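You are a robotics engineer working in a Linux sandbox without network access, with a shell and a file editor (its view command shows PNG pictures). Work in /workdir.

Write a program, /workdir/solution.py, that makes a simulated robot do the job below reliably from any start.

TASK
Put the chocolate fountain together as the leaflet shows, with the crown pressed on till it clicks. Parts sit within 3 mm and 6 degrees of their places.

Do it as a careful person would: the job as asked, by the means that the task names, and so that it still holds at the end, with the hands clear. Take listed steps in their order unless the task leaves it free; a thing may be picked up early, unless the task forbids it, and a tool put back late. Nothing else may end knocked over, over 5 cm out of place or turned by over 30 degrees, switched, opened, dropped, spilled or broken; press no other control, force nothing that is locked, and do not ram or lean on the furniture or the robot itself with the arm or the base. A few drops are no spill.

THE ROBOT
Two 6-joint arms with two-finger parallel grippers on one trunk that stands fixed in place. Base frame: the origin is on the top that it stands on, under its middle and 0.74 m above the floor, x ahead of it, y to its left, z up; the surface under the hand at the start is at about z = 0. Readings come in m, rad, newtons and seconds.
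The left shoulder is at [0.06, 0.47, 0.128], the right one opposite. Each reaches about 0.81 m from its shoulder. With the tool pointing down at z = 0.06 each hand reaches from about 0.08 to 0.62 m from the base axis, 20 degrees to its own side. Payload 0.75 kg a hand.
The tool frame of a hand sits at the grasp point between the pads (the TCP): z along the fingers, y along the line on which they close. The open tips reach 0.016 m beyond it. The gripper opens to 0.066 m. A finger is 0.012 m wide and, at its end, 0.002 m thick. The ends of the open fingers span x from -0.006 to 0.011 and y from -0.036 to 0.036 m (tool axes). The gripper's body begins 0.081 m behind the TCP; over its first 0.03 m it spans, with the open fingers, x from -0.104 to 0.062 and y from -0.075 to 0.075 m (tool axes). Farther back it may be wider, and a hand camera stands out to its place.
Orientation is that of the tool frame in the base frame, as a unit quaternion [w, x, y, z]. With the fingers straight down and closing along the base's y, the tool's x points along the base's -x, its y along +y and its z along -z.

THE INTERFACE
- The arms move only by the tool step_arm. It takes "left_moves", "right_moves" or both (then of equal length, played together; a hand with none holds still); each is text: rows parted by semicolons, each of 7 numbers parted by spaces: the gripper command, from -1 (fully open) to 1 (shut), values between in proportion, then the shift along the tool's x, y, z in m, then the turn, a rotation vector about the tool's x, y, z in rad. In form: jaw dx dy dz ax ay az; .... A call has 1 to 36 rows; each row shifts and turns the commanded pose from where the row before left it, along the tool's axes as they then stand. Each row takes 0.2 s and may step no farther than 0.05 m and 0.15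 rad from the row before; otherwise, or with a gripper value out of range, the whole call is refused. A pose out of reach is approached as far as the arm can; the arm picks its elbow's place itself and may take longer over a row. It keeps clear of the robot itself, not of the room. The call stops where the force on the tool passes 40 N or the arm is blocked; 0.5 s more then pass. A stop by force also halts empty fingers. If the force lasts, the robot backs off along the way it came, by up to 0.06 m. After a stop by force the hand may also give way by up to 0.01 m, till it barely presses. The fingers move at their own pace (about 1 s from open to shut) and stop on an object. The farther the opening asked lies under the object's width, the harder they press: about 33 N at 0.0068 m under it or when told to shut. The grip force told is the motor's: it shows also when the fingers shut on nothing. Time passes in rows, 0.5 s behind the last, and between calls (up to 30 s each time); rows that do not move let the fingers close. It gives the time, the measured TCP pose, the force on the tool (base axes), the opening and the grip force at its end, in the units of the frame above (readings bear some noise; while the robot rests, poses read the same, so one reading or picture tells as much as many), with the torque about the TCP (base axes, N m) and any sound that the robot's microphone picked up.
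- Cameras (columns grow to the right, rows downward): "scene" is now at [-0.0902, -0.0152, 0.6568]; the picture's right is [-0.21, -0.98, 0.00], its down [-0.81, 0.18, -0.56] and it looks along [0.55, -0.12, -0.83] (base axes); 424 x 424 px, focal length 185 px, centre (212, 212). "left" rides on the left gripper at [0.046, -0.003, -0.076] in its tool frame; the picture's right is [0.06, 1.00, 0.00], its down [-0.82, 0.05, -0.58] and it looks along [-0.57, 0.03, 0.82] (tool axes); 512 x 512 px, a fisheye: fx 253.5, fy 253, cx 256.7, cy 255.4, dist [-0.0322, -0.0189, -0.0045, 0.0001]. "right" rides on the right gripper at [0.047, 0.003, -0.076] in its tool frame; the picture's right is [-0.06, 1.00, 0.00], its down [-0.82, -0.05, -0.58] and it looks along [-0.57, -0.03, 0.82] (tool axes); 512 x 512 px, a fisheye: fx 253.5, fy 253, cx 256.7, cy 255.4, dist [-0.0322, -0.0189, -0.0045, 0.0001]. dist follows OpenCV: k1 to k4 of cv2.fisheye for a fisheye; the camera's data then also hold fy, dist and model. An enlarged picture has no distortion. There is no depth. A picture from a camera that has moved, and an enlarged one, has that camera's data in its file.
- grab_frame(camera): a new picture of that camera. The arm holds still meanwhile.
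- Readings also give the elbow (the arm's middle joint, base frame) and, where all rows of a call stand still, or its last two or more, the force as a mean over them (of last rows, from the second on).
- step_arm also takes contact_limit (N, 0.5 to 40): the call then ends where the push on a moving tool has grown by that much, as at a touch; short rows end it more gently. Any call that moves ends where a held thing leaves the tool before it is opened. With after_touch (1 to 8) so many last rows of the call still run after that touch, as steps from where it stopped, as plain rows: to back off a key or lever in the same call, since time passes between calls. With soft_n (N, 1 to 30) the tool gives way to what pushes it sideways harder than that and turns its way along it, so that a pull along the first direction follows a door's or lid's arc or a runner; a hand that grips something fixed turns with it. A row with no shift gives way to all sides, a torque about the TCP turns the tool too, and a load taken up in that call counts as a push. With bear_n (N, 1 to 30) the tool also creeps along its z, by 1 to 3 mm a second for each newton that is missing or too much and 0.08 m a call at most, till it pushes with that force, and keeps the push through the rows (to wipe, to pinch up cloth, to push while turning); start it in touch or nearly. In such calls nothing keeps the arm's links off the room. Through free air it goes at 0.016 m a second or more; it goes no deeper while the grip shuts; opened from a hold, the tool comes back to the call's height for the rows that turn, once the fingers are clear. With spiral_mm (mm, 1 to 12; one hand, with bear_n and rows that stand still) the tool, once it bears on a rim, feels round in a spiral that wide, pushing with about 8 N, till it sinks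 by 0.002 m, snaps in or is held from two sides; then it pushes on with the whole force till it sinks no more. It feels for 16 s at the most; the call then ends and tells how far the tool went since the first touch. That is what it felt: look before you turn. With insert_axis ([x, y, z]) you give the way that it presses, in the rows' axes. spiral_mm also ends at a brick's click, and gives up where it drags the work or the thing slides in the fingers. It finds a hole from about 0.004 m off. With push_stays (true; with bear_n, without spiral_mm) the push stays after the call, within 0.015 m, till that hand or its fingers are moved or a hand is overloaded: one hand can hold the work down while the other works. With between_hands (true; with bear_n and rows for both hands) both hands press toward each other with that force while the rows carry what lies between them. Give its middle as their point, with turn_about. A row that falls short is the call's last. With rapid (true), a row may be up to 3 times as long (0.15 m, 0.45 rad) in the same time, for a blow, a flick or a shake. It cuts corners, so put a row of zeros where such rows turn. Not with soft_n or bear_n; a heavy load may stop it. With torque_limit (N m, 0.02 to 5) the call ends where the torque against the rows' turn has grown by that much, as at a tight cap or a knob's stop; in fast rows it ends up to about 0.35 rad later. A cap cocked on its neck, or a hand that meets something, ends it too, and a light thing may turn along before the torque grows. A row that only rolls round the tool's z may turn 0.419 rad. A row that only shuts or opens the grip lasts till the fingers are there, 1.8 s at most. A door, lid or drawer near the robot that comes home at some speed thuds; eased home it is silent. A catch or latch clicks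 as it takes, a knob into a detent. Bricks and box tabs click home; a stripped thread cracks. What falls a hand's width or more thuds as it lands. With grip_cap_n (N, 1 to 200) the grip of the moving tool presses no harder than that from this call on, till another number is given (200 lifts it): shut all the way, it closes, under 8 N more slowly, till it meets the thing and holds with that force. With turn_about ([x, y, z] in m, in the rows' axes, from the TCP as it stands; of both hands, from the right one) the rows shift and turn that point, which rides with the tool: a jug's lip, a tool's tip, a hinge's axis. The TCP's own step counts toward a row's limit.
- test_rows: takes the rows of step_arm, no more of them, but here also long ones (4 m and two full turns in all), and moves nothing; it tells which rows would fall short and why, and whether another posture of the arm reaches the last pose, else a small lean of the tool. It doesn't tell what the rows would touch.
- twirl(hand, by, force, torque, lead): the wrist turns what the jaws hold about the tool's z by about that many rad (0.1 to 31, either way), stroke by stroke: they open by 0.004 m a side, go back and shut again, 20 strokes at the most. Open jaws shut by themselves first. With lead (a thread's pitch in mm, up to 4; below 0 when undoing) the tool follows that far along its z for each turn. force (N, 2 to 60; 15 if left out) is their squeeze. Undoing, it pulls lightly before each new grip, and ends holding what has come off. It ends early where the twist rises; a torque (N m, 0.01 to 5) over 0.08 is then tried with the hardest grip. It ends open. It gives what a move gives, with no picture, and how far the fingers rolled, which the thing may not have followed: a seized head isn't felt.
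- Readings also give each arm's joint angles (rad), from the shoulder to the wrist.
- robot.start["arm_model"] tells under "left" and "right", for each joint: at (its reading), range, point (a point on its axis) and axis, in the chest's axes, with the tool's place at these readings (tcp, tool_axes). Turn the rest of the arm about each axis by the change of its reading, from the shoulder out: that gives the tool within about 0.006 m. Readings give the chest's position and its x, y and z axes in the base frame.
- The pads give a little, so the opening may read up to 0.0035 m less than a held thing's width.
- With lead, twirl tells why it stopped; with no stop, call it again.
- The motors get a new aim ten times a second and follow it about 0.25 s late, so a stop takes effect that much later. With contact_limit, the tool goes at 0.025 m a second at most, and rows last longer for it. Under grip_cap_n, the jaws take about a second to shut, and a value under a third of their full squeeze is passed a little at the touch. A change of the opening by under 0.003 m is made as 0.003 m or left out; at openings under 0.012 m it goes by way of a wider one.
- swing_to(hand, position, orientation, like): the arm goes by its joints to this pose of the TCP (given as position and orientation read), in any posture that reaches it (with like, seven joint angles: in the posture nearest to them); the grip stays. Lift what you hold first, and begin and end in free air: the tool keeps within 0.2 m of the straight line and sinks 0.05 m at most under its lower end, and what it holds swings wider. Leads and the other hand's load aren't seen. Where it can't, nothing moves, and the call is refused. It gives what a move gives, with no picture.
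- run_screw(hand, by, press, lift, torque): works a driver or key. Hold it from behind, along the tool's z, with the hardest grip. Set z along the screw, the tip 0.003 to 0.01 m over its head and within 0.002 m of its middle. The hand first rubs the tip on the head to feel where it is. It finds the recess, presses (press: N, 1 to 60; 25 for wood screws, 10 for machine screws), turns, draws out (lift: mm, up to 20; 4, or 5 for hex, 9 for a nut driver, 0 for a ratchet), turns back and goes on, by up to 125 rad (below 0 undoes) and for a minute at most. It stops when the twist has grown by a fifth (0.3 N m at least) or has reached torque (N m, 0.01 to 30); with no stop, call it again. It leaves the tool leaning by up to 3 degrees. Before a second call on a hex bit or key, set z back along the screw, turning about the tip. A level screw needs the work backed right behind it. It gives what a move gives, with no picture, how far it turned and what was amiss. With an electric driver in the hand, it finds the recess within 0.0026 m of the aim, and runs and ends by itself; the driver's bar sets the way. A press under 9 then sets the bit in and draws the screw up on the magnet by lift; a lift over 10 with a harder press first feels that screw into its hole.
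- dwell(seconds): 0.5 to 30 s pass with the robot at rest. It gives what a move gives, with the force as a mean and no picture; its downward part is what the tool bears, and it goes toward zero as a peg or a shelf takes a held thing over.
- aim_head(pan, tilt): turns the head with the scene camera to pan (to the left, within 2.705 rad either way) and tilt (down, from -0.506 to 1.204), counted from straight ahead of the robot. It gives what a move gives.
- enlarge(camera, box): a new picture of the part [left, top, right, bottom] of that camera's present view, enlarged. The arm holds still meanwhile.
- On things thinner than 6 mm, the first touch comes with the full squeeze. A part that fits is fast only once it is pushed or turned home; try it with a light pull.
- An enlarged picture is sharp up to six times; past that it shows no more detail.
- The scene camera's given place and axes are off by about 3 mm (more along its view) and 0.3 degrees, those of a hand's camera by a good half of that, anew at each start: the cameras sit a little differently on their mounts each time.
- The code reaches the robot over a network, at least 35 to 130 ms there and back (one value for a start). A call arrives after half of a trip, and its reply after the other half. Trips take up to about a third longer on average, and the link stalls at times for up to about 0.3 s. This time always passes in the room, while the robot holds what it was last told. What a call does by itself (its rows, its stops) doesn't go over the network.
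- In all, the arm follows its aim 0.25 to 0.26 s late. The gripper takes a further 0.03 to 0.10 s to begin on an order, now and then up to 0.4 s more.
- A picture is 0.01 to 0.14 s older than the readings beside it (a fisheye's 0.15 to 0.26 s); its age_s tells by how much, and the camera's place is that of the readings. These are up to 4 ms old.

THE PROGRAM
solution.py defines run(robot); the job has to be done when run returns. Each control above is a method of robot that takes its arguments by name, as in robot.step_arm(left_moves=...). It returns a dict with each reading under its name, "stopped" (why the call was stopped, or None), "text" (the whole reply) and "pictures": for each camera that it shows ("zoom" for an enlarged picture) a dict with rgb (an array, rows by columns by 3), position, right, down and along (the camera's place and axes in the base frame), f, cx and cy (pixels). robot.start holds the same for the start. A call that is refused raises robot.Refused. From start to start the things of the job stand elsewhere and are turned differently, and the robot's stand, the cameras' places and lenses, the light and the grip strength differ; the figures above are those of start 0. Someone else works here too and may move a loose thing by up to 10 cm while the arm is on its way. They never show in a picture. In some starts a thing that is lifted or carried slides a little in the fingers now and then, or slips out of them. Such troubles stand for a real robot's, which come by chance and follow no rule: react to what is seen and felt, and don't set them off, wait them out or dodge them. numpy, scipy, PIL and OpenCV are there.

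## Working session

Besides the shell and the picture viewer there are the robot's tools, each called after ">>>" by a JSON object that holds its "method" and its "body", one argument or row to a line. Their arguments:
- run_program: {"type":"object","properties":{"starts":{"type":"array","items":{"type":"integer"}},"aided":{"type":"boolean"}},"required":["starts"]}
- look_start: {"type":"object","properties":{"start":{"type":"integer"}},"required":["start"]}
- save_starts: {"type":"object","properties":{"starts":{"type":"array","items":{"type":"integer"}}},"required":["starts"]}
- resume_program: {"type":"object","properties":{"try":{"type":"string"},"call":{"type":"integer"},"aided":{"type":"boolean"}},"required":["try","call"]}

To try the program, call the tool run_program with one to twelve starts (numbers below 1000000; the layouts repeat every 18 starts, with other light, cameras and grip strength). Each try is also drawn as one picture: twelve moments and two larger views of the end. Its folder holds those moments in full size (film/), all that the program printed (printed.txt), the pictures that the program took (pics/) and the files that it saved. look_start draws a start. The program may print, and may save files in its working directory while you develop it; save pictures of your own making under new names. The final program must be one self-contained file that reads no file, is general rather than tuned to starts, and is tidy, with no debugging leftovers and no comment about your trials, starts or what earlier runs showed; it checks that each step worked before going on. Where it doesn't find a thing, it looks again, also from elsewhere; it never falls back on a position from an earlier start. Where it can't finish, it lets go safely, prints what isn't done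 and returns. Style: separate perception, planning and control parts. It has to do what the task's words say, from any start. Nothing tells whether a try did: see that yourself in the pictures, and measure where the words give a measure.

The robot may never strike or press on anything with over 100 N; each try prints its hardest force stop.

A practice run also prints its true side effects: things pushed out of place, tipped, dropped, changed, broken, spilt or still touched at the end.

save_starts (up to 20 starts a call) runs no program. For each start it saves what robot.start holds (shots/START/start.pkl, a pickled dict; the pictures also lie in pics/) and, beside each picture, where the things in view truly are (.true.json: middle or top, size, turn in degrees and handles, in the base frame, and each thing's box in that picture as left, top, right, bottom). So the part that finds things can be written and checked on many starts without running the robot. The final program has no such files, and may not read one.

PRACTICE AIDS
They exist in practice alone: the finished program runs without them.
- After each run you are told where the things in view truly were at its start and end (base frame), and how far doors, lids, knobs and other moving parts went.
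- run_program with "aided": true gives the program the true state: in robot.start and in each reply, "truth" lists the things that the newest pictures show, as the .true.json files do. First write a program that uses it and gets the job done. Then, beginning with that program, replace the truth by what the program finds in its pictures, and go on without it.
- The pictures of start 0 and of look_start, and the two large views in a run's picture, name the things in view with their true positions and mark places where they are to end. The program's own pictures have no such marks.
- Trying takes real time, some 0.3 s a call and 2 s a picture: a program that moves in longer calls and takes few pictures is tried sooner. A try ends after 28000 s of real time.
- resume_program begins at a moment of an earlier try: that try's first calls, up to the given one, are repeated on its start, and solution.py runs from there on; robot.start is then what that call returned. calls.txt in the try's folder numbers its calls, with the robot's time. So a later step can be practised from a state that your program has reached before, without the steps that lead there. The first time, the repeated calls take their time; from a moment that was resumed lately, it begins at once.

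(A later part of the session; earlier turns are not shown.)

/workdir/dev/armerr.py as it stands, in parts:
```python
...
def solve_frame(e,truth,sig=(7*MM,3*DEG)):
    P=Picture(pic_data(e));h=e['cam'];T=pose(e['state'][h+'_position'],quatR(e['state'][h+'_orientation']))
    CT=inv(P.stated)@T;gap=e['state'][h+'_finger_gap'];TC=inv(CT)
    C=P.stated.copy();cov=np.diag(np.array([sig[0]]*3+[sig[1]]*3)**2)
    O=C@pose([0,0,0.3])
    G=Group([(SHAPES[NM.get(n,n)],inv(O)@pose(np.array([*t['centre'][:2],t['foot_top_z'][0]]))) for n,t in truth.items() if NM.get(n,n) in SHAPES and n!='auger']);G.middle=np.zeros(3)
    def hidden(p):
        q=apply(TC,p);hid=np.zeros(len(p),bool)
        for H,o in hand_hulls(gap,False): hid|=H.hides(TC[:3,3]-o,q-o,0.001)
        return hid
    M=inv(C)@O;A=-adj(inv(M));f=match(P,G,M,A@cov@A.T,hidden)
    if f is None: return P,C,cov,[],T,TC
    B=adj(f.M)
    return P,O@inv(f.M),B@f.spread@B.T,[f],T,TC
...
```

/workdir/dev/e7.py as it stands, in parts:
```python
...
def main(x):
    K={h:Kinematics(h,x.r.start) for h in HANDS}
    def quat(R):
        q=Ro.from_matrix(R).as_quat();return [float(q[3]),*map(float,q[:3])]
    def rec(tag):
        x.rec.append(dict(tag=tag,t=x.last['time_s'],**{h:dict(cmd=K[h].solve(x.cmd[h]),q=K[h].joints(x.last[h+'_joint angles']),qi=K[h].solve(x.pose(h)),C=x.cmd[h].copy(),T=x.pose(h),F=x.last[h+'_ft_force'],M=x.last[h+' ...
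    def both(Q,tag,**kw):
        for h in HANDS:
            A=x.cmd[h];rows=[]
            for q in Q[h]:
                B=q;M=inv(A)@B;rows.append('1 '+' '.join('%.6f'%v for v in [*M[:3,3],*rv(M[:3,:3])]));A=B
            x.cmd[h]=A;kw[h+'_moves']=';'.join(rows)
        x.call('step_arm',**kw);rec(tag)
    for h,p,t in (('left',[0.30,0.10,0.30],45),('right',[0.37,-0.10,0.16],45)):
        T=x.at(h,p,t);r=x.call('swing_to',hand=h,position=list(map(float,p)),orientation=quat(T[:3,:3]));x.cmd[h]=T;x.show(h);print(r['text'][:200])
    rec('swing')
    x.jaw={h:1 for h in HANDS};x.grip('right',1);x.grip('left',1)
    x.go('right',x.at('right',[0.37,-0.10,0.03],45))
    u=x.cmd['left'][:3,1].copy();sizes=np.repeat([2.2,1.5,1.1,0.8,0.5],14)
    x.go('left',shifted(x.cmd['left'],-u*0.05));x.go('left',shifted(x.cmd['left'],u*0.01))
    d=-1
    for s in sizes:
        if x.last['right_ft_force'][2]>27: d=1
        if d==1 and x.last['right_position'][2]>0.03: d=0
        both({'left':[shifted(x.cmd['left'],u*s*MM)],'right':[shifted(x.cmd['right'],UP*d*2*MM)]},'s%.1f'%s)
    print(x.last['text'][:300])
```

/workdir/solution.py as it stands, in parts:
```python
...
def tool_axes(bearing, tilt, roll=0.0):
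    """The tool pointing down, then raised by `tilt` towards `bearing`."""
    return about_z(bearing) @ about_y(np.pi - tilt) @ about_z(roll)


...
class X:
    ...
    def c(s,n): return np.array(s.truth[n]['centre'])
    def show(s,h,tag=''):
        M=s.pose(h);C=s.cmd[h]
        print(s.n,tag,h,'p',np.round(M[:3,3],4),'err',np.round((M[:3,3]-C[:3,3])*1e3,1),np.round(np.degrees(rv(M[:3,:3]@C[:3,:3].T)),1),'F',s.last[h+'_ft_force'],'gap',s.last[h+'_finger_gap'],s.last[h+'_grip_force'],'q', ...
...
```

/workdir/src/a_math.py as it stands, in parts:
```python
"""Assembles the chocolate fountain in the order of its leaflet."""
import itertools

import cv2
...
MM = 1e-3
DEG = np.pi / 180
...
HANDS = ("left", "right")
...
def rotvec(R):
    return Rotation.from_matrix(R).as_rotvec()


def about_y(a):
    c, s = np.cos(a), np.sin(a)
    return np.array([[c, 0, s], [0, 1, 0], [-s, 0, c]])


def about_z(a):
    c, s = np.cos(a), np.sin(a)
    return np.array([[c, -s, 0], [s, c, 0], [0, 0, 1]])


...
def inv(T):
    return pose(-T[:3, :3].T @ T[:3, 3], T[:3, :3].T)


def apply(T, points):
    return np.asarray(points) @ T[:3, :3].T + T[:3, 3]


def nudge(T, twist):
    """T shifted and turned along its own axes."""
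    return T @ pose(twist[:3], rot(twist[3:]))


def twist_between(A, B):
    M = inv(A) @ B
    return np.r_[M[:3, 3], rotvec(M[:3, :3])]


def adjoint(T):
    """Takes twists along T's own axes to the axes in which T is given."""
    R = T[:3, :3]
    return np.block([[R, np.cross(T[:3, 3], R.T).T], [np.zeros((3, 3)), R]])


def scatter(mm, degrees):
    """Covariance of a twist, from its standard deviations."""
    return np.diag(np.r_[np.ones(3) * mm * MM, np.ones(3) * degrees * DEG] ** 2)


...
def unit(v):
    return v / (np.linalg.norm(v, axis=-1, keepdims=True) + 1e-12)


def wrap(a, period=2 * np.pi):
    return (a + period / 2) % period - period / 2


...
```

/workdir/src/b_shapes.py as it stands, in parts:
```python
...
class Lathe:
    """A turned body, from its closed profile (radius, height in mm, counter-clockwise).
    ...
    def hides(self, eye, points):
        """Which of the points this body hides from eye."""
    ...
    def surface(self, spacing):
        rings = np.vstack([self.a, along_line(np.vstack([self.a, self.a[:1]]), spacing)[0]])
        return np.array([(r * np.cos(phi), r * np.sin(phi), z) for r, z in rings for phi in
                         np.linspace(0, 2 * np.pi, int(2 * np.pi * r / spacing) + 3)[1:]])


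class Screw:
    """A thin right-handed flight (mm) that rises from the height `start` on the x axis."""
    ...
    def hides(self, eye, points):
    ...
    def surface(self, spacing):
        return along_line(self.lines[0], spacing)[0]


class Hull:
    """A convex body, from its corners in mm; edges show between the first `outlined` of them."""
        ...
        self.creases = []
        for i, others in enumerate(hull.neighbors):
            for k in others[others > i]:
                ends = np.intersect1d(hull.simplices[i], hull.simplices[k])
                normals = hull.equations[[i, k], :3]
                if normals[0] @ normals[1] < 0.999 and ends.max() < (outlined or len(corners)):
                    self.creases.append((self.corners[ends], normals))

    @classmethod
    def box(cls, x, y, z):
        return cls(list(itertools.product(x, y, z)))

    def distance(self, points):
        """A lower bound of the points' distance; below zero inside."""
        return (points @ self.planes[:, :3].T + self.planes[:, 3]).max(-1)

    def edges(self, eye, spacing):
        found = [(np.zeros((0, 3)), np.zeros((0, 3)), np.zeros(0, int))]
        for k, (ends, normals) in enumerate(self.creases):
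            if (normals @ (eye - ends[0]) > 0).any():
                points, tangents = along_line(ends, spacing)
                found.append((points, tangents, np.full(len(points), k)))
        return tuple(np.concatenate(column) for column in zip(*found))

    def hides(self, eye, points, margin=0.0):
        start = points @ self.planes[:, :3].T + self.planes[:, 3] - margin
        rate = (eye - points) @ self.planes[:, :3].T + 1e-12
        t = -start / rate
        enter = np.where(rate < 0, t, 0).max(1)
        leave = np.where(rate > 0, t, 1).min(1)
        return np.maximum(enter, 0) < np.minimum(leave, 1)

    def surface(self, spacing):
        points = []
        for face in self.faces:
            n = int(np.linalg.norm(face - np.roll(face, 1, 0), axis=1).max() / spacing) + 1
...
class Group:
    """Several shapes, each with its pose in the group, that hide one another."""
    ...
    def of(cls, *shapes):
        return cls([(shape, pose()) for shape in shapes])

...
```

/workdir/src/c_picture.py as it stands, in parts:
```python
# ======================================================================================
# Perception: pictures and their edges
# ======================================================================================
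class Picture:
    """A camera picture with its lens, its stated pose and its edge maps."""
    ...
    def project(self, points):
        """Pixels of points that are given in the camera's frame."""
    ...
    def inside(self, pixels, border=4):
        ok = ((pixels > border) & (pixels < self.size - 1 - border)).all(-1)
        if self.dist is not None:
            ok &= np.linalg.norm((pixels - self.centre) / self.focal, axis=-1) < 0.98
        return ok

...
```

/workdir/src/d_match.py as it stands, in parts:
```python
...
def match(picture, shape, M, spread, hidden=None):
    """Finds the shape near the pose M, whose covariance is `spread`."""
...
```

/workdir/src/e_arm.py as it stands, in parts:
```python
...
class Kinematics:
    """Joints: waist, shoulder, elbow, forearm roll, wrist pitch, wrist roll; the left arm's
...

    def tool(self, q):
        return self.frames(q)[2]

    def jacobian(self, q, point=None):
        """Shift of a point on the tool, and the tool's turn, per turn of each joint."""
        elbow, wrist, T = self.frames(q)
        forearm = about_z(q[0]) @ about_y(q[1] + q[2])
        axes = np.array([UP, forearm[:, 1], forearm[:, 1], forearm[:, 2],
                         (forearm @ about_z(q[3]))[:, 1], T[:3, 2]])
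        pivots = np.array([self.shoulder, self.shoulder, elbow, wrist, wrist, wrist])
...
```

View /workdir/pics/a.png

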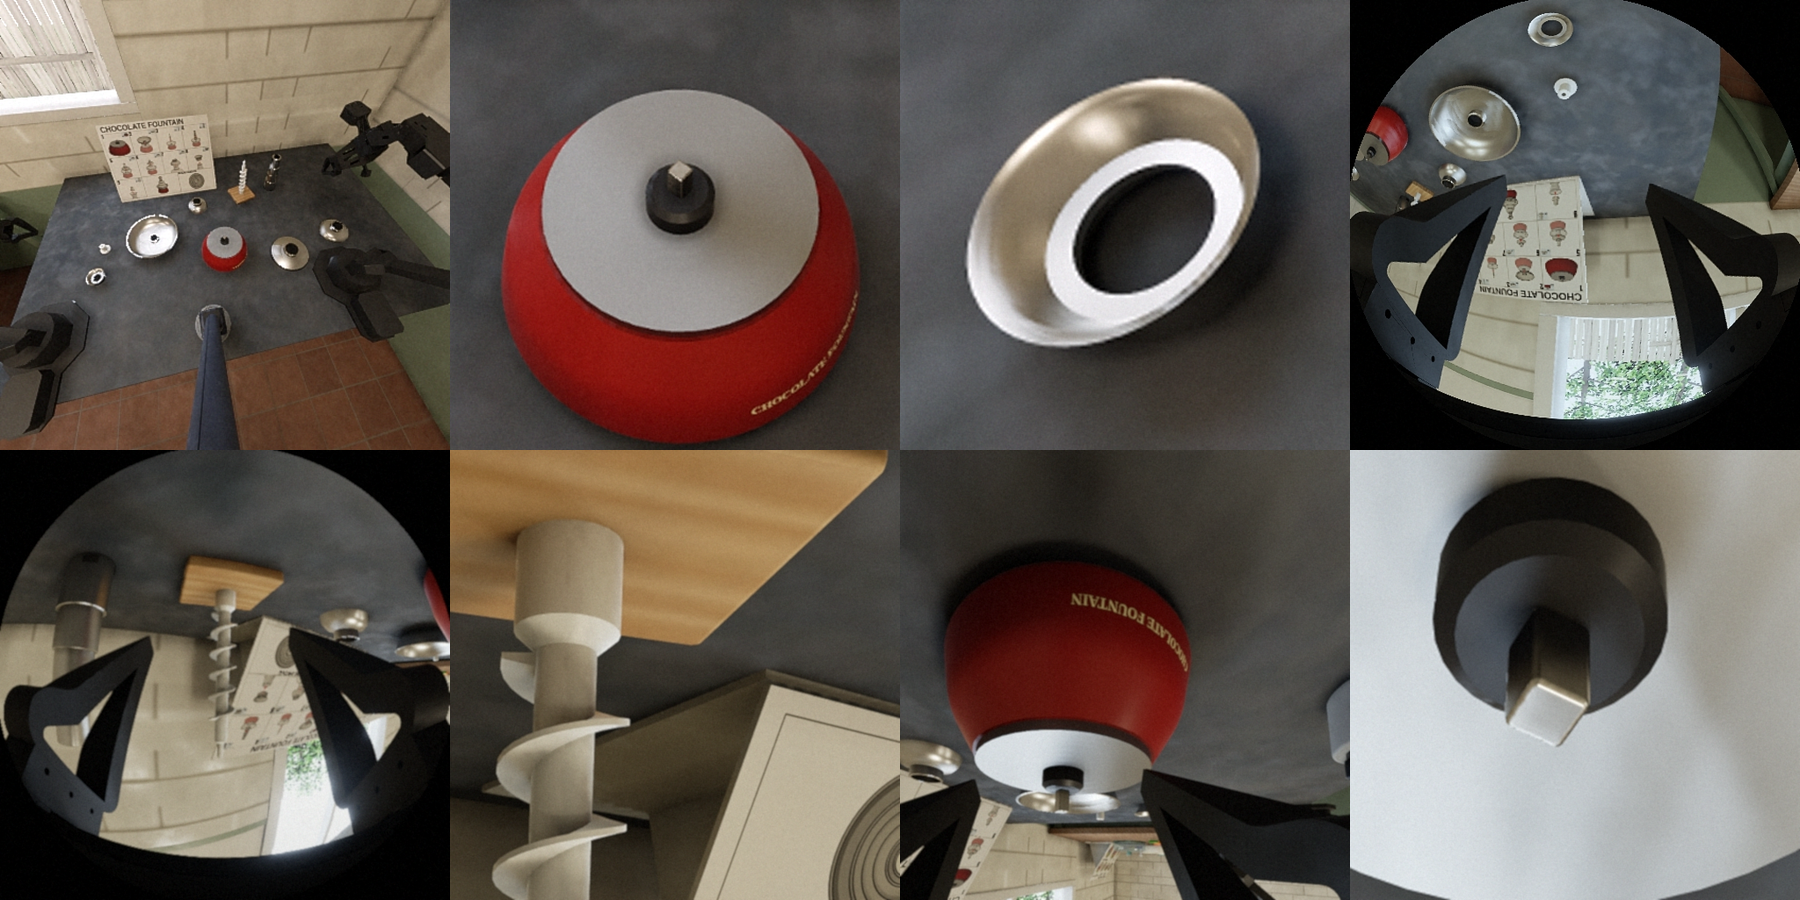

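```bash
cd /workdir && cat > src/f_parts.py <<'E'
# ======================================================================================
# What the parts and the robot look like (mm)
# ======================================================================================

def tier(rim, knee, collar, bore):
    return Lathe([(rim - 2, 0), (rim, 0), (rim - 3.6, 10), (knee, 18.6), (collar, 22), (collar, 34.5),
                  (collar - 0.5, 35), (bore, 35), (bore, 21), (knee, 16), (rim - 5.5, 9)], faint=[6])


SHAPES = {
    "leaflet": Hull([(x, y, z) for x, z in ((-96, 2), (39, 265), (96, 0)) for y in (-210, 210)], outlined=4),
    "base": Group.of(
        Lathe([(0, 0), (79.3, 0), (83.7, 6.6), (78.7, 35), (69, 56), (62, 66), (60, 66), (60, 70),
               (14.87, 70), (14.87, 80), (11.94, 83), (0, 83)], faint=[1]),
        Hull.box((-3.8, 3.8), (-3.8, 3.8), (83, 99.3))),
    "basin": Lathe([(15.1, 0), (58, 0), (81, 15), (90.3, 33.5), (92, 34.9), (92, 35), (88, 35), (78, 15),
                    (55, 2), (18.25, 2), (18.25, 15.1), (15.1, 15.1)], faint=[0, 3, 4]),
    "block": Hull.box((-44.6, 44.6), (-44.6, 44.6), (0, 13.6)),
    "auger": Group.of(
        Lathe([(0, 0), (10.48, 0), (10.48, 18), (6, 22), (6, 149.3), (5, 150.3), (3.05, 150.3),
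               (3.05, 165), (1.5, 168), (0, 168)], faint=[5, 7]),
        Screw(inner=6, outer=12.87, start=23.8, pitch=20.81, turns=5, thickness=1.13)),
    "tower": Lathe([(20.4, 0), (26.4, 0), (26.4, 49.3), (25.7, 50), (23.4, 50), (23.4, 85.3), (22.7, 86),
                    (20.4, 86), (20.4, 121.3), (19.7, 122), (17.4, 122), (17.4, 165.3), (16.7, 166),
                    (13.8, 166), (13.8, 25), (20.4, 15)], faint=[3, 6, 9, 12]),
    "large tier": tier(70, 47, 26.5, 23.9),
    "middle tier": tier(56, 38.5, 23.5, 20.9),
    "small tier": tier(43, 30.5, 20.5, 17.9),
    "crown": Lathe([(17.5, 0), (20.4, 0), (20.4, 11), (28, 21.9), (28, 22), (27, 22), (19.15, 10.2),
                    (13.8, 10.2), (13.8, 7.4), (17.5, 7.4)], faint=[3, 5]),
    "guide": Lathe([(4.95, 0), (12.6, 0), (13.63, 1), (13.63, 7.75), (17, 7.75), (17, 10.35), (8.92, 10.35),
                    (8.92, 33.1), (8.05, 34), (3.23, 34), (3.23, 3)]),
}
CLOUDS = {name: shape.surface(6 * MM if name != "leaflet" else 15 * MM) for name, shape in SHAPES.items()}

FINGER = [(x, y, z) for z, xs, ys in ((16, (-5.5, 5.5), (0, 2)), (-38, (-20, 31), (3, 23)),
                                      (-56, (-25, 35), (3, 25)), (-78, (-21, 26), (3, 25)))
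          for x in xs for y in ys]
FINGERS = {side: Hull([(x, side * y, z) for x, y, z in FINGER]) for side in (1, -1)}
HAND_BODY = [
    Hull.box((-22, 25), (-76, 76), (-106, -77)),
    Hull.box((-36, 28), (-32, 32), (-232, -90)),
    Hull([(x, y, z) for x, z in ((-104, -94), (-118, -119), (-75, -139), (-30, -132), (-30, -104))
          for y in (-26, 26)]),
]
HAND_CAMERA = Hull.box((25, 62), (-11, 11), (-93, -70))
UPPER_ARM = Hull([(x, y, z) for x, z in ((-40, -30), (40, -30), (-35, 335), (95, 335), (95, 270))
                  for y in (-50, 50)])
FOREARM = Hull.box((-35, 35), (-42, 42), (-35, 325))
PEDESTAL = [Hull.column(105, -128, -106), Hull.column(78, -106, 35)]
POLE = Hull.column(38, 0, 620)
WIDE_OPEN = 0.066


def gripper(T, gap):
    """The convex pieces of a gripper at the tool pose T, each with its pose."""
    fingers = [(FINGERS[side], T @ pose((0, side * gap / 2, 0))) for side in (1, -1)]
    return fingers + [(hull, T) for hull in HAND_BODY + [HAND_CAMERA]]


E
python - <<'E'
s=open('/workdir/src/b_shapes.py').read()
s=s.replace('''    def distance(self, points):
        """A lower''','''    @classmethod
    def column(cls, radius, low, high):
        return cls([(radius * np.cos(a), radius * np.sin(a), z)
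                    for a in np.arange(10) * np.pi / 5 for z in (low, high)])

    @classmethod
    def around(cls, points):
        """A simple hull round an upright turned body's points."""
        radii, heights = np.hypot(points[:, 0], points[:, 1]), points[:, 2]
        profile = np.c_[np.r_[radii, 0, 0], np.r_[heights, heights.min(), heights.max()]].round(4)
        profile = profile[ConvexHull(profile).vertices] / MM
        return cls([(1.03 * r * np.cos(a), 1.03 * r * np.sin(a), z)
                    for r, z in profile for a in np.arange(12) * np.pi / 6])

    @functools.cached_property
    def cloud(self):
        return self.surface(15 * MM)

    def distance(self, points):
        """A lower''')
open('/workdir/src/b_shapes.py','w').write(s.rstrip('\n')+'\n\n\n')
s=open('/workdir/src/a_math.py').read()
s=s.replace('import itertools\n','import functools\nimport itertools\n')
open('/workdir/src/a_math.py','w').write(s)
s=open('/workdir/src/e_arm.py').read()
s=s.replace('''    def tool(self, q):
        return self.frames(q)[2]
''','''    def tool(self, q):
        return self.frames(q)[2]

    def links(self, q):
        """Poses of the upper arm and of the forearm."""
        waist = about_z(q[0])
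        return (pose(self.shoulder, waist @ about_y(q[1])),
                pose(self.frames(q)[0], waist @ about_y(q[1] + q[2])))
''')
open('/workdir/src/e_arm.py','w').write(s)
E
cat > src/g_belief.py <<'E'
# ======================================================================================
# Perception: what is believed about where everything is
# ======================================================================================

class Frame:
    """A pose in a parent frame; its error is a twist along its own axes."""

    def __init__(self, parent, T):
        self.parent, self.T = parent, T

    def sensitivity(self):
        return np.eye(6)

    def correct(self, error):
        self.T = nudge(self.T, error)


class Linkage:
    """The tool's pose by the joints' readings; its error lies in the readings' offsets."""

    def __init__(self, parent, kinematics, q):
        self.parent, self.kinematics, self.q, self.offsets = parent, kinematics, q, np.zeros(6)

    @property
    def T(self):
        return self.kinematics.tool(self.q + self.offsets)

    def sensitivity(self):
        J, back = self.kinematics.jacobian(self.q + self.offsets), self.T[:3, :3].T
        return np.r_[back @ J[:3], back @ J[3:]]

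    def correct(self, error):
        self.offsets = self.offsets + error


class Belief:
    """A tree of frames and the joint covariance of their errors (a Kalman filter).
    The name None stands for the table."""

    def __init__(self):
        self.frames, self.slots, self.P = {}, {}, np.zeros((0, 0))

    def put(self, name, frame, spread):
        """Sets a frame anew, forgetting all that was known of it."""
        if name not in self.slots:
            self.slots[name] = slice(len(self.P), len(self.P) + 6)
            self.P = np.pad(self.P, (0, 6))
        slot = self.slots[name]
        self.frames[name] = frame
        self.P[slot, :] = self.P[:, slot] = 0
        self.P[slot, slot] = spread

    def loosen(self, name, spread):
        self.P[self.slots[name], self.slots[name]] += spread

    def fade(self, name, kept, spread):
        """Lets a small correction wear off towards nothing, with the covariance `spread`."""
        frame, slot = self.frames[name], self.slots[name]
        frame.T = nudge(pose(), kept * twist_between(pose(), frame.T))
        self.P[slot, :] *= kept
        self.P[:, slot] *= kept
        self.loosen(name, (1 - kept ** 2) * spread)

    def pose(self, name, within=None):
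        if within is not None:
            return inv(self.pose(within)) @ self.pose(name)
        if name is None:
            return pose()
        return self.pose(self.frames[name].parent) @ self.frames[name].T

    def sensitivity(self, name, within=None):
        """The twist of a pose, along its own axes, per error of each frame."""
        if within is not None:
            return self.sensitivity(name) - adjoint(self.pose(within, name)) @ self.sensitivity(within)
        if name is None:
            return np.zeros((6, len(self.P)))
        frame = self.frames[name]
        J = adjoint(inv(frame.T)) @ self.sensitivity(frame.parent)
        J[:, self.slots[name]] += frame.sensitivity()
        return J

    def spread(self, name, within=None):
        J = self.sensitivity(name, within)
        return J @ self.P @ J.T

    def attach(self, name, parent):
        """From now on the frame moves with another parent."""
        change = np.eye(len(self.P))
        change[self.slots[name]] = self.sensitivity(name, parent)
        self.frames[name] = Frame(parent, self.pose(name, parent))
        self.P = change @ self.P @ change.T

    def absorb(self, name, within, M, information, pull=np.zeros(6)):
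        """Takes in a measurement of one frame within another, given as normal equations at M."""
        total = np.zeros(len(self.P))
        for _ in range(3):
            J = self.sensitivity(name, within)
            gain = self.P @ J.T @ np.linalg.inv(np.eye(6) + information @ J @ self.P @ J.T)
            miss = twist_between(self.pose(name, within), M) + J @ total
            step = gain @ (information @ miss + pull) - total
            total += step
            for key, frame in self.frames.items():
                frame.correct(step[self.slots[key]])
        self.P = self.P - gain @ information @ J @ self.P
        self.P = (self.P + self.P.T) / 2


class World:
    """The robot and the things round it, as far as they are known."""

    FLEX = scatter(2.0, 0.35)

    def __init__(self, start):
        self.belief = Belief()
        self.kinematics = {hand: Kinematics(hand, start) for hand in HANDS}
        self.lenses = {camera: Picture(data) for camera, data in start["pictures"].items()}
        self.things, self.gaps, self.mounts = [], {}, {}
        self.belief.put("head", Frame(None, self.lenses["scene"].stated), np.zeros((6, 6)))
        self.belief.put("scene", Frame("head", pose()), scatter(np.array([3, 3, 4.5]), 0.3))
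        for hand, kinematics in self.kinematics.items():
            T = read_pose(start, hand)
            self.mounts[hand] = inv(T) @ self.lenses[hand].stated
            self.belief.put(hand + " stand", Frame(None, pose()), scatter(4.5, 0.5))
            self.belief.put(hand + " joints", Linkage(hand + " stand", kinematics, kinematics.solve(T)),
                            np.diag((np.array([1, 1, 1, 2.7, 2.7, 2.7]) * DEG) ** 2))
            self.belief.put(hand + " tool", Frame(hand + " joints", pose()), self.FLEX)
            self.belief.put(hand, Frame(hand + " tool", self.mounts[hand]), scatter(2.0, 0.2))
        self.read(start)

    def read(self, reply):
        for hand in HANDS:
            if hand + "_position" in reply:
                self.gaps[hand] = reply[hand + "_finger_gap"]
                self.read_tool(hand, read_pose(reply, hand))

    def read_tool(self, hand, T):
        linkage = self.belief.frames[hand + " joints"]
        q = linkage.kinematics.solve(T)
        if q is not None:
            moved = max(np.linalg.norm(wrap(q - linkage.q)) - 0.003, 0)
            self.belief.fade(hand + " tool", np.exp(-moved / 2), self.FLEX)
            linkage.q = q

    def joints(self, hand):
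        return self.belief.frames[hand + " joints"].q

    def tool(self, hand, q=None):
        """The tool's true pose, now or at the joint readings q."""
        frames = self.belief.frames
        q = (self.joints(hand) if q is None else q) + frames[hand + " joints"].offsets
        return frames[hand + " stand"].T @ self.kinematics[hand].tool(q) @ frames[hand + " tool"].T

    def solve(self, hand, T):
        """The joint readings at which the tool truly has the pose T, or None."""
        frames = self.belief.frames
        q = self.kinematics[hand].solve(inv(frames[hand + " stand"].T) @ T @ inv(frames[hand + " tool"].T))
        return None if q is None else q - frames[hand + " joints"].offsets

    def pose(self, name, within=None):
        return self.belief.pose(name, within)

    def place(self, name, T, spread, parent=None):
        self.belief.put(name, Frame(parent, T), spread)
        if name not in self.things:
            self.things.append(name)

    def forget(self, name):
        if name in self.things:
            self.things.remove(name)

    def parent(self, name):
        return self.belief.frames[name].parent

    def load(self, hand):
        """The name of what the hand holds, or None."""
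        return next((name for name in self.things if self.parent(name) == hand + " tool"), None)

    def arm(self, hand, q=None, gap=None):
        """The convex pieces of an arm's moving links, each with its pose."""
        q = self.joints(hand) if q is None else q
        links = zip((UPPER_ARM, FOREARM), self.kinematics[hand].links(q))
        return gripper(self.tool(hand, q), self.gaps[hand] if gap is None else gap) + list(links)

    def fixtures(self, hands=HANDS):
        return [(POLE, pose())] + [(hull, pose(self.kinematics[hand].shoulder))
                                   for hand in hands for hull in PEDESTAL]

    def hidden(self, camera, name):
        """A test for points of a thing, given in the camera's frame: is something else before them?"""
        C = self.pose(camera)
        hulls = self.fixtures() + [piece for hand in HANDS for piece in self.arm(hand)
                                   if not (piece[0] is HAND_CAMERA and hand == camera)]
        hulls = [(hull, inv(T) @ C) for hull, T in hulls]
        shapes = [(SHAPES[other], self.pose(camera, other)) for other in self.things if other != name]

        def test(points):
            lifted, result = points - 1.5 * MM * unit(points), np.zeros(len(points), bool)
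            for hull, B in hulls:
                result |= hull.hides(B[:3, 3], apply(B, lifted), margin=1.5 * MM)
            for shape, B in shapes:
                result |= shape.hides(B[:3, 3], apply(B, lifted))
            return result
        return test


def read_pose(reply, hand):
    w, x, y, z = reply[hand + "_orientation"]
    return pose(reply[hand + "_position"], Rotation.from_quat([x, y, z, w]).as_matrix())


E
cat > src/i_servo.py <<'E'
# ======================================================================================
# Control: the link to the robot, and an arm with its soft, sticking joints
# ======================================================================================

class Link:
    """Passes calls to the robot and their readings to the world."""

    def __init__(self, robot, world):
        self.robot, self.world, self.reply = robot, world, robot.start

    def call(self, control, **arguments):
        self.reply = getattr(self.robot, control)(**arguments)
        self.world.read(self.reply)
        return self.reply


class Arm:
    """Moves one arm. A joint rests anywhere within a dead band round its command less a sag;
    both are learnt as the arm moves, and added to the commands."""

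    SAG = np.array([0.0, -0.6, -0.55, 0.0, -0.2, 0.0]) * DEG
    BAND = np.array([0.38, 0.55, 0.45, 0.2, 0.2, 0.2]) * DEG
    JITTER = np.array([0.06, 0.1, 0.14, 0.1, 0.12, 0.1]) * DEG
    DRIFT = np.array([0.05, 0.3, 0.2, 0.15, 0.15, 0.15]) * DEG
    SUBSETS = [np.array(s) for s in itertools.product((False, True), repeat=6)]

    def __init__(self, link, hand):
        self.link, self.world, self.hand = link, link.world, hand
        self.kinematics = self.world.kinematics[hand]
        self.command = read_pose(link.reply, hand)
        self.jaw = -1.0
        self.friction = np.c_[self.SAG, self.BAND]
        self.doubt = np.array([np.diag([d, 0.25 * b]) ** 2 for d, b in zip(self.DRIFT, self.BAND)])

    @property
    def q(self):
        return self.world.joints(self.hand)

    def play(self, commands, **options):
        """Commands these tool poses, one a row; tells whether all were played."""
        for first in range(0, len(commands), 36):
            rows = []
            for T in commands[first:first + 36]:
                rows.append(" ".join(f"{v:.6f}" for v in (self.jaw, *twist_between(self.command, T))))
                self.command = T
            reply = self.link.call("step_arm", **{self.hand + "_moves": ";".join(rows)}, **options)
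            if reply["stopped"]:
                self.command = self.kinematics.tool(self.q + self.friction[:, 0])
                return False
        return True

    def pace(self, corners, stride):
        """Joint readings for rows along a polyline of them, easing in and out of each piece."""
        rows = []
        for a, b in zip(corners, corners[1:]):
            poses = [self.kinematics.tool(q) for q in np.linspace(a, b, 9)]
            moves = np.array([twist_between(A, B) for A, B in zip(poses, poses[1:])])
            size = max(8 * np.linalg.norm(moves[:, :3], axis=1).max() / stride,
                       8 * np.linalg.norm(moves[:, 3:], axis=1).max() / 0.11, np.abs(b - a).max() / 0.15)
            count = int(np.ceil(size * 1.25 + 1e-6))
            t = np.arange(1, count + 1) / count
            rows += [a + s * (b - a) for s in t - 0.25 * np.sin(2 * np.pi * t) / (2 * np.pi)]
        return np.array(rows)

    def follow(self, waypoints, stride=0.035, touching=False):
        """Goes through the joint readings. Joints that move are pulled through their dead bands."""
        start, goal = self.q, waypoints[-1]
        rows = self.pace([start] + list(waypoints), stride)
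        ways = np.sign(np.diff(np.vstack([start, rows]), axis=0).round(7))
        sag, band = self.friction.T
        commands = list(rows + sag + ways * band)
        commands += [commands[-1]] * 3 + [goal + sag]
        done = self.play(self.within_row_limits([self.kinematics.tool(q) for q in commands]))
        travel = np.linalg.norm(goal - start)
        self.doubt[:, 0, 0] += self.DRIFT ** 2 * min(travel / 0.5 + 0.02, 1.5)
        if done and not touching:
            self.learn(goal, start, ways[-1])
        return done

    def within_row_limits(self, commands):
        result, before = [], self.command
        for T in commands:
            twist = twist_between(before, T)
            count = int(max(np.linalg.norm(twist[:3]) / 0.049, np.linalg.norm(twist[3:]) / 0.148)) + 1
            result += [nudge(before, twist * k / count) for k in range(1, count)] + [T]
            before = T
        return result

    def learn(self, goal, start, ways):
        for j in np.flatnonzero(ways):
            miss = goal[j] - self.q[j]
            if ways[j] * (self.q[j] - start[j]) < 0.03 * DEG:
                miss += ways[j] * self.JITTER[j]
            h = np.array([1, ways[j]])
            gain = self.doubt[j] @ h / (h @ self.doubt[j] @ h + self.JITTER[j] ** 2)
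            self.friction[j] += gain * np.clip(miss, -DEG, DEG)
            self.doubt[j] -= np.outer(gain, h @ self.doubt[j])
        self.friction[:, 1] = np.clip(self.friction[:, 1], 0.4 * self.BAND, 2 * self.BAND)

    def error(self, goal, point, q=None):
        """How far a point of the tool, and the tool's axes, are from where the pose `goal` has them."""
        T = self.world.tool(self.hand, q)
        return np.r_[apply(goal, point) - apply(T, point), rotvec(goal[:3, :3] @ T[:3, :3].T)]

    def thrifty(self, goal, point, tolerance, start):
        """Joint readings that bring the tool from `start` to `goal`. Each joint that moves adds some
        jitter, so those that are not needed stay put."""
        def jacobian(q):
            T = self.world.tool(self.hand, q)
            bare = self.kinematics.tool(q)
            return self.kinematics.jacobian(q, bare[:3, 3] + T[:3, :3] @ point) / tolerance[:, None]

        A, miss = jacobian(start), self.error(goal, point, start) / tolerance

        def cost(used):
            rest = miss - A[:, used] @ np.linalg.lstsq(A[:, used], miss, rcond=None)[0]
            return rest @ rest + 0.5 * ((A[:, used] * self.JITTER[used]) ** 2).sum()

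        used, q = min(self.SUBSETS[1:], key=cost), start.copy()
        for _ in range(3):
            q[used] += np.linalg.lstsq(jacobian(q)[:, used], self.error(goal, point, q) / tolerance,
                                       rcond=None)[0]
        return q

    def step(self, goal, point, tolerance, stride=0.01, touching=False):
        """One straight move of the tool to the pose `goal`."""
        T = self.world.tool(self.hand)
        twist = twist_between(T, goal)
        count = int(np.linalg.norm(twist[:3]) / 0.03) + 1
        waypoints = [self.world.solve(self.hand, nudge(T, twist * k / count)) for k in range(1, count + 1)]
        if any(q is None for q in waypoints):
            raise Setback("a pose is out of reach")
        if count == 1:
            waypoints = [self.thrifty(goal, point, tolerance, self.q)]
        return self.follow(waypoints, stride, touching)

    def settle(self, goal, point, tolerance, tries=5):
        """Steps towards `goal` until the readings agree with it."""
        for _ in range(tries):
            if within(self.error(goal, point), tolerance):
                return True
            self.step(goal, point, tolerance)
        return within(self.error(goal, point), tolerance)

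    def set_jaw(self, gap):
        """Opens or shuts the fingers to a gap; at zero they squeeze with all their force."""
        self.jaw = float(np.clip(1 - 2 * gap / WIDE_OPEN, -1, 1))
        self.play([self.command])
        self.doubt[:, 0, 0] += 0.3 * self.DRIFT ** 2


class Setback(Exception):
    """A step has not worked."""


def margins(across, height, tilt, turn):
    """Tolerances in mm and degrees, for the errors of an upright thing."""
    return np.r_[np.array([across, across, height]) * MM, np.array([tilt, tilt, turn]) * DEG]


def within(error, tolerance):
    e = error / tolerance
    return max(np.hypot(e[0], e[1]), abs(e[2]), np.hypot(e[3], e[4]), abs(e[5])) <= 1


E
```

```text
(no output)
```

```bash
cd /workdir && cat > src/h_eyes.py <<'E'
# ======================================================================================
# Perception: taking pictures, measuring things in them, and finding things
# ======================================================================================

def cylinder(T, radius, low, high):
    """Points round the z axis of T that frame a view; sizes in mm."""
    return apply(T, MM * np.array([(radius * np.cos(a), radius * np.sin(a), z)
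                                   for a in np.arange(8) * np.pi / 4 for z in (low, high)]))


class Eyes:
    """Takes enlarged pictures and tells the belief what they show."""

    LEAST_SUPPORT = 0.3

    def __init__(self, link):
        self.link, self.world, self.belief = link, link.world, link.world.belief

    def aim_head(self, pan, tilt):
        self.link.call("aim_head", pan=pan, tilt=tilt)
        self.world.lenses["scene"] = Picture(self.link.call("grab_frame", camera="scene")["pictures"]["scene"])
        self.belief.frames["head"].T = self.world.lenses["scene"].stated

    def enlarge(self, camera, box):
        reply = self.link.call("enlarge", camera=camera, box=[int(v) for v in box])
        data = reply["pictures"]["zoom"]
        if camera in HANDS:
            self.world.read_tool(camera, Picture(data).stated @ inv(self.world.mounts[camera]))
        return data

    def view(self, camera, points, doubt=0.0):
        """An enlarged picture that frames these points, or None if they are out of view."""
        lens = self.world.lenses[camera]
        seen = apply(inv(self.world.pose(camera)), points)
        pixels = lens.project(seen)
        pixels = pixels[lens.inside(pixels, 0) & (seen[:, 2] > 0.02)]
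        if len(pixels) < 0.3 * len(points):
            return None
        border = 3 + 2.5 * doubt * lens.focal[0] / np.linalg.norm(seen.mean(0))
        side = np.clip(np.ptp(pixels, axis=0).max() + 2 * border, lens.size[0] / 7, 0.62 * lens.size[0])
        corner = np.clip((pixels.min(0) + pixels.max(0) - side) / 2, 0, lens.size - side)
        if lens.dist is not None:
            off = corner + side / 2 - lens.centre
            room = max(1.15 * lens.focal[0] - 0.707 * side, 0)
            corner -= off * max(1 - room / (np.linalg.norm(off) + 1e-9), 0)
        corner, side = np.rint(corner), np.floor(side)
        return Picture(self.enlarge(camera, np.r_[corner, corner + side]))

    def doubt(self, name, camera):
        """The standard deviation of a thing's place across the camera's line of sight."""
        at = adjoint(pose(-SHAPES[name].middle))[:3]
        eye = unit(self.world.pose(camera, name)[:3, 3] - SHAPES[name].middle)
        at = (np.eye(3) - np.outer(eye, eye)) @ at
        return np.sqrt(np.linalg.eigvalsh(at @ self.belief.spread(name, camera) @ at.T)[-1])

    def fit(self, picture, camera, name):
        found = match(picture, SHAPES[name], self.world.pose(name, camera),
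                      self.belief.spread(name, camera), self.world.hidden(camera, name))
        return found if found and found.length > 50 else None

    def believe(self, camera, name, found):
        """Takes in a fit, allowing for the errors of the shape that do not average out."""
        middle = found.outline.points.mean(0)
        sight = middle - inv(found.M)[:3, 3]
        noise = scatter(0.05 + 0.25 / found.outline.scale / MM, 0.12)
        noise[:3, :3] += 0.003 ** 2 * np.outer(sight, sight)
        noise = adjoint(pose(middle)) @ noise @ adjoint(pose(middle)).T
        soften = np.linalg.inv(np.eye(6) + found.information @ noise)
        self.belief.absorb(name, camera, found.M, soften @ found.information, soften @ found.pull)

    def measure(self, picture, camera, name):
        found = self.fit(picture, camera, name)
        if found is None or found.support < self.LEAST_SUPPORT or found.surprise > 5:
            return False
        self.believe(camera, name, found)
        return True

    def look(self, camera, names, frame=None):
        """Measures the things in one picture, which frames the first of them unless other points
        are given. Returns the names of those that it shows where they are believed to be."""
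        if frame is None:
            frame = apply(self.world.pose(names[0]), CLOUDS[names[0]][::7])
        picture = self.view(camera, frame, max(self.doubt(name, camera) for name in names))
        return [name for name in names if picture and self.measure(picture, camera, name)]

    def panorama(self, points, tile=96):
        """The scene camera's view of these points, pieced together from enlarged pictures."""
        lens = self.world.lenses["scene"]
        pixels = np.clip(lens.project(apply(inv(self.world.pose("scene")), points)), 0, lens.size)
        counts = np.clip(np.ceil(np.ptp(pixels, axis=0) / tile), 1, lens.size // tile).astype(int)
        corner = (pixels.min(0) + pixels.max(0) - counts * tile) / 2
        corner = np.rint(np.clip(corner, 0, lens.size - counts * tile))
        tiles = [[self.enlarge("scene", np.tile(corner + tile * np.array([i, k]), 2) + (0, 0, tile, tile))
                  for i in range(counts[0])] for k in range(counts[1])]
        return Picture({**tiles[0][0], "rgb": np.vstack([np.hstack([t["rgb"] for t in row]) for row in tiles])})


E
cat > dev/trace.py <<'E'


# ---- development only ----
import pickle, json, time as _time
from PIL import Image as _Image
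class Trace:
    lines=[]; calls=0; log=[]
    @classmethod
    def say(c,*a):
        c.lines.append(f'[{c.calls}] '+' '.join(str(x) for x in a))
    @classmethod
    def flush(c):
        open('trace.txt','w').write('\n'.join(c.lines)+'\n'); pickle.dump(c.log,open('log.pkl','wb'))
np.set_printoptions(precision=2,suppress=True,linewidth=200)
_call=Link.call
def _traced_call(self,control,**kw):
    r=_call(self,control,**kw);Trace.calls+=1
    Trace.log.append(dict(n=Trace.calls,call=control,kw=kw,reply={k:v for k,v in r.items() if k!='pictures'},cams={c:{k:v for k,v in p.items() if k!='rgb'} for c,p in r['pictures'].items()}))
    if r['stopped']: Trace.say('STOPPED',r['stopped'])
    for l in r['text'].split('\n'):
        if any(w in l.lower() for w in ('click','thud','sound','crack','heard')): Trace.say('SOUND',l)
    return r
Link.call=_traced_call
E
cat > dev/s1.py <<'E'
def run(robot):
    try:
        world=World(robot.start);link=Link(robot,world);eyes=Eyes(link);arms={h:Arm(link,h) for h in HANDS}
        Trace.log.append(dict(n=0,call='start',reply={k:v for k,v in robot.start.items() if k!='pictures'}))
        for h in HANDS:
            K=world.kinematics[h];side=np.sign(K.shoulder[1])
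            q=arms[h].q
            b=q[0]
            home=lambda b:K.solve(pose(K.shoulder*(1,1,0)+about_z(b)@(0.2,0,0.32),tool_axes(b,25*DEG)))
            arms[h].follow([home(b),home(side*0.35)]);print(h,np.degrees(home(side*.35)),np.degrees(arms[h].q-home(side*.35)))
        eyes.aim_head(0.0,1.05)
        P=eyes.panorama(np.array([(x,y,z) for x,z in((0.02,0),(0.75,0),(0.7,0.27)) for y in(-0.62,0.62)]))
        print(P.size,P.focal,P.centre)
        pickle.dump(dict(rgb=P.rgb,stated=P.stated,focal=P.focal,centre=P.centre),open('pano.pkl','wb'))
    finally: Trace.flush()
E
cat > build.sh <<'E'
#!/bin/sh
# build.sh [extra dev files...]
cd /workdir && cat src/[a-z]_*.py "$@" > solution.py && python -c "import ast;ast.parse(open('solution.py').read())" && wc -l solution.py
E
chmod +x build.sh && ./build.sh dev/trace.py dev/s1.py && python - <<'E'
import pickle,time
t=time.time();exec(open('/workdir/solution.py').read());print(time.time()-t)
s=pickle.load(open('/workdir/shots/0/start.pkl','rb'))
w=World(s);print(w.tool('left'),w.pose('left'),w.belief.spread('left').diagonal()**.5*1e3)
print({k:len(v) for k,v in CLOUDS.items()})
K=w.kinematics['left'];b=.35
print(np.degrees(K.solve(pose(K.shoulder*(1,1,0)+about_z(b)@(0.2,0,0.32),tool_axes(b,25*DEG)))))
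E
```

```text
1267 solution.py
0.31700873374938965
[[-1.    0.01 -0.01  0.28]
 [ 0.01  1.    0.02  0.05]
 [ 0.01  0.02 -1.    0.27]
 [ 0.    0.    0.    1.  ]] [[-0.05  0.82  0.56  0.24]
 [ 1.    0.03  0.05  0.04]
 [ 0.02  0.57 -0.82  0.34]
 [ 0.    0.    0.    1.  ]] [ 9.82  9.84 12.29 46.73 56.25 51.04]
{'leaflet': 2899, 'base': 2615, 'basin': 2793, 'block': 1186, 'auger': 437, 'tower': 1579, 'large tier': 1646, 'middle tier': 1192, 'small tier': 857, 'crown': 464, 'guide': 292}
[ 20.05 -43.31 111.01  -0.    87.29   0.  ]
```

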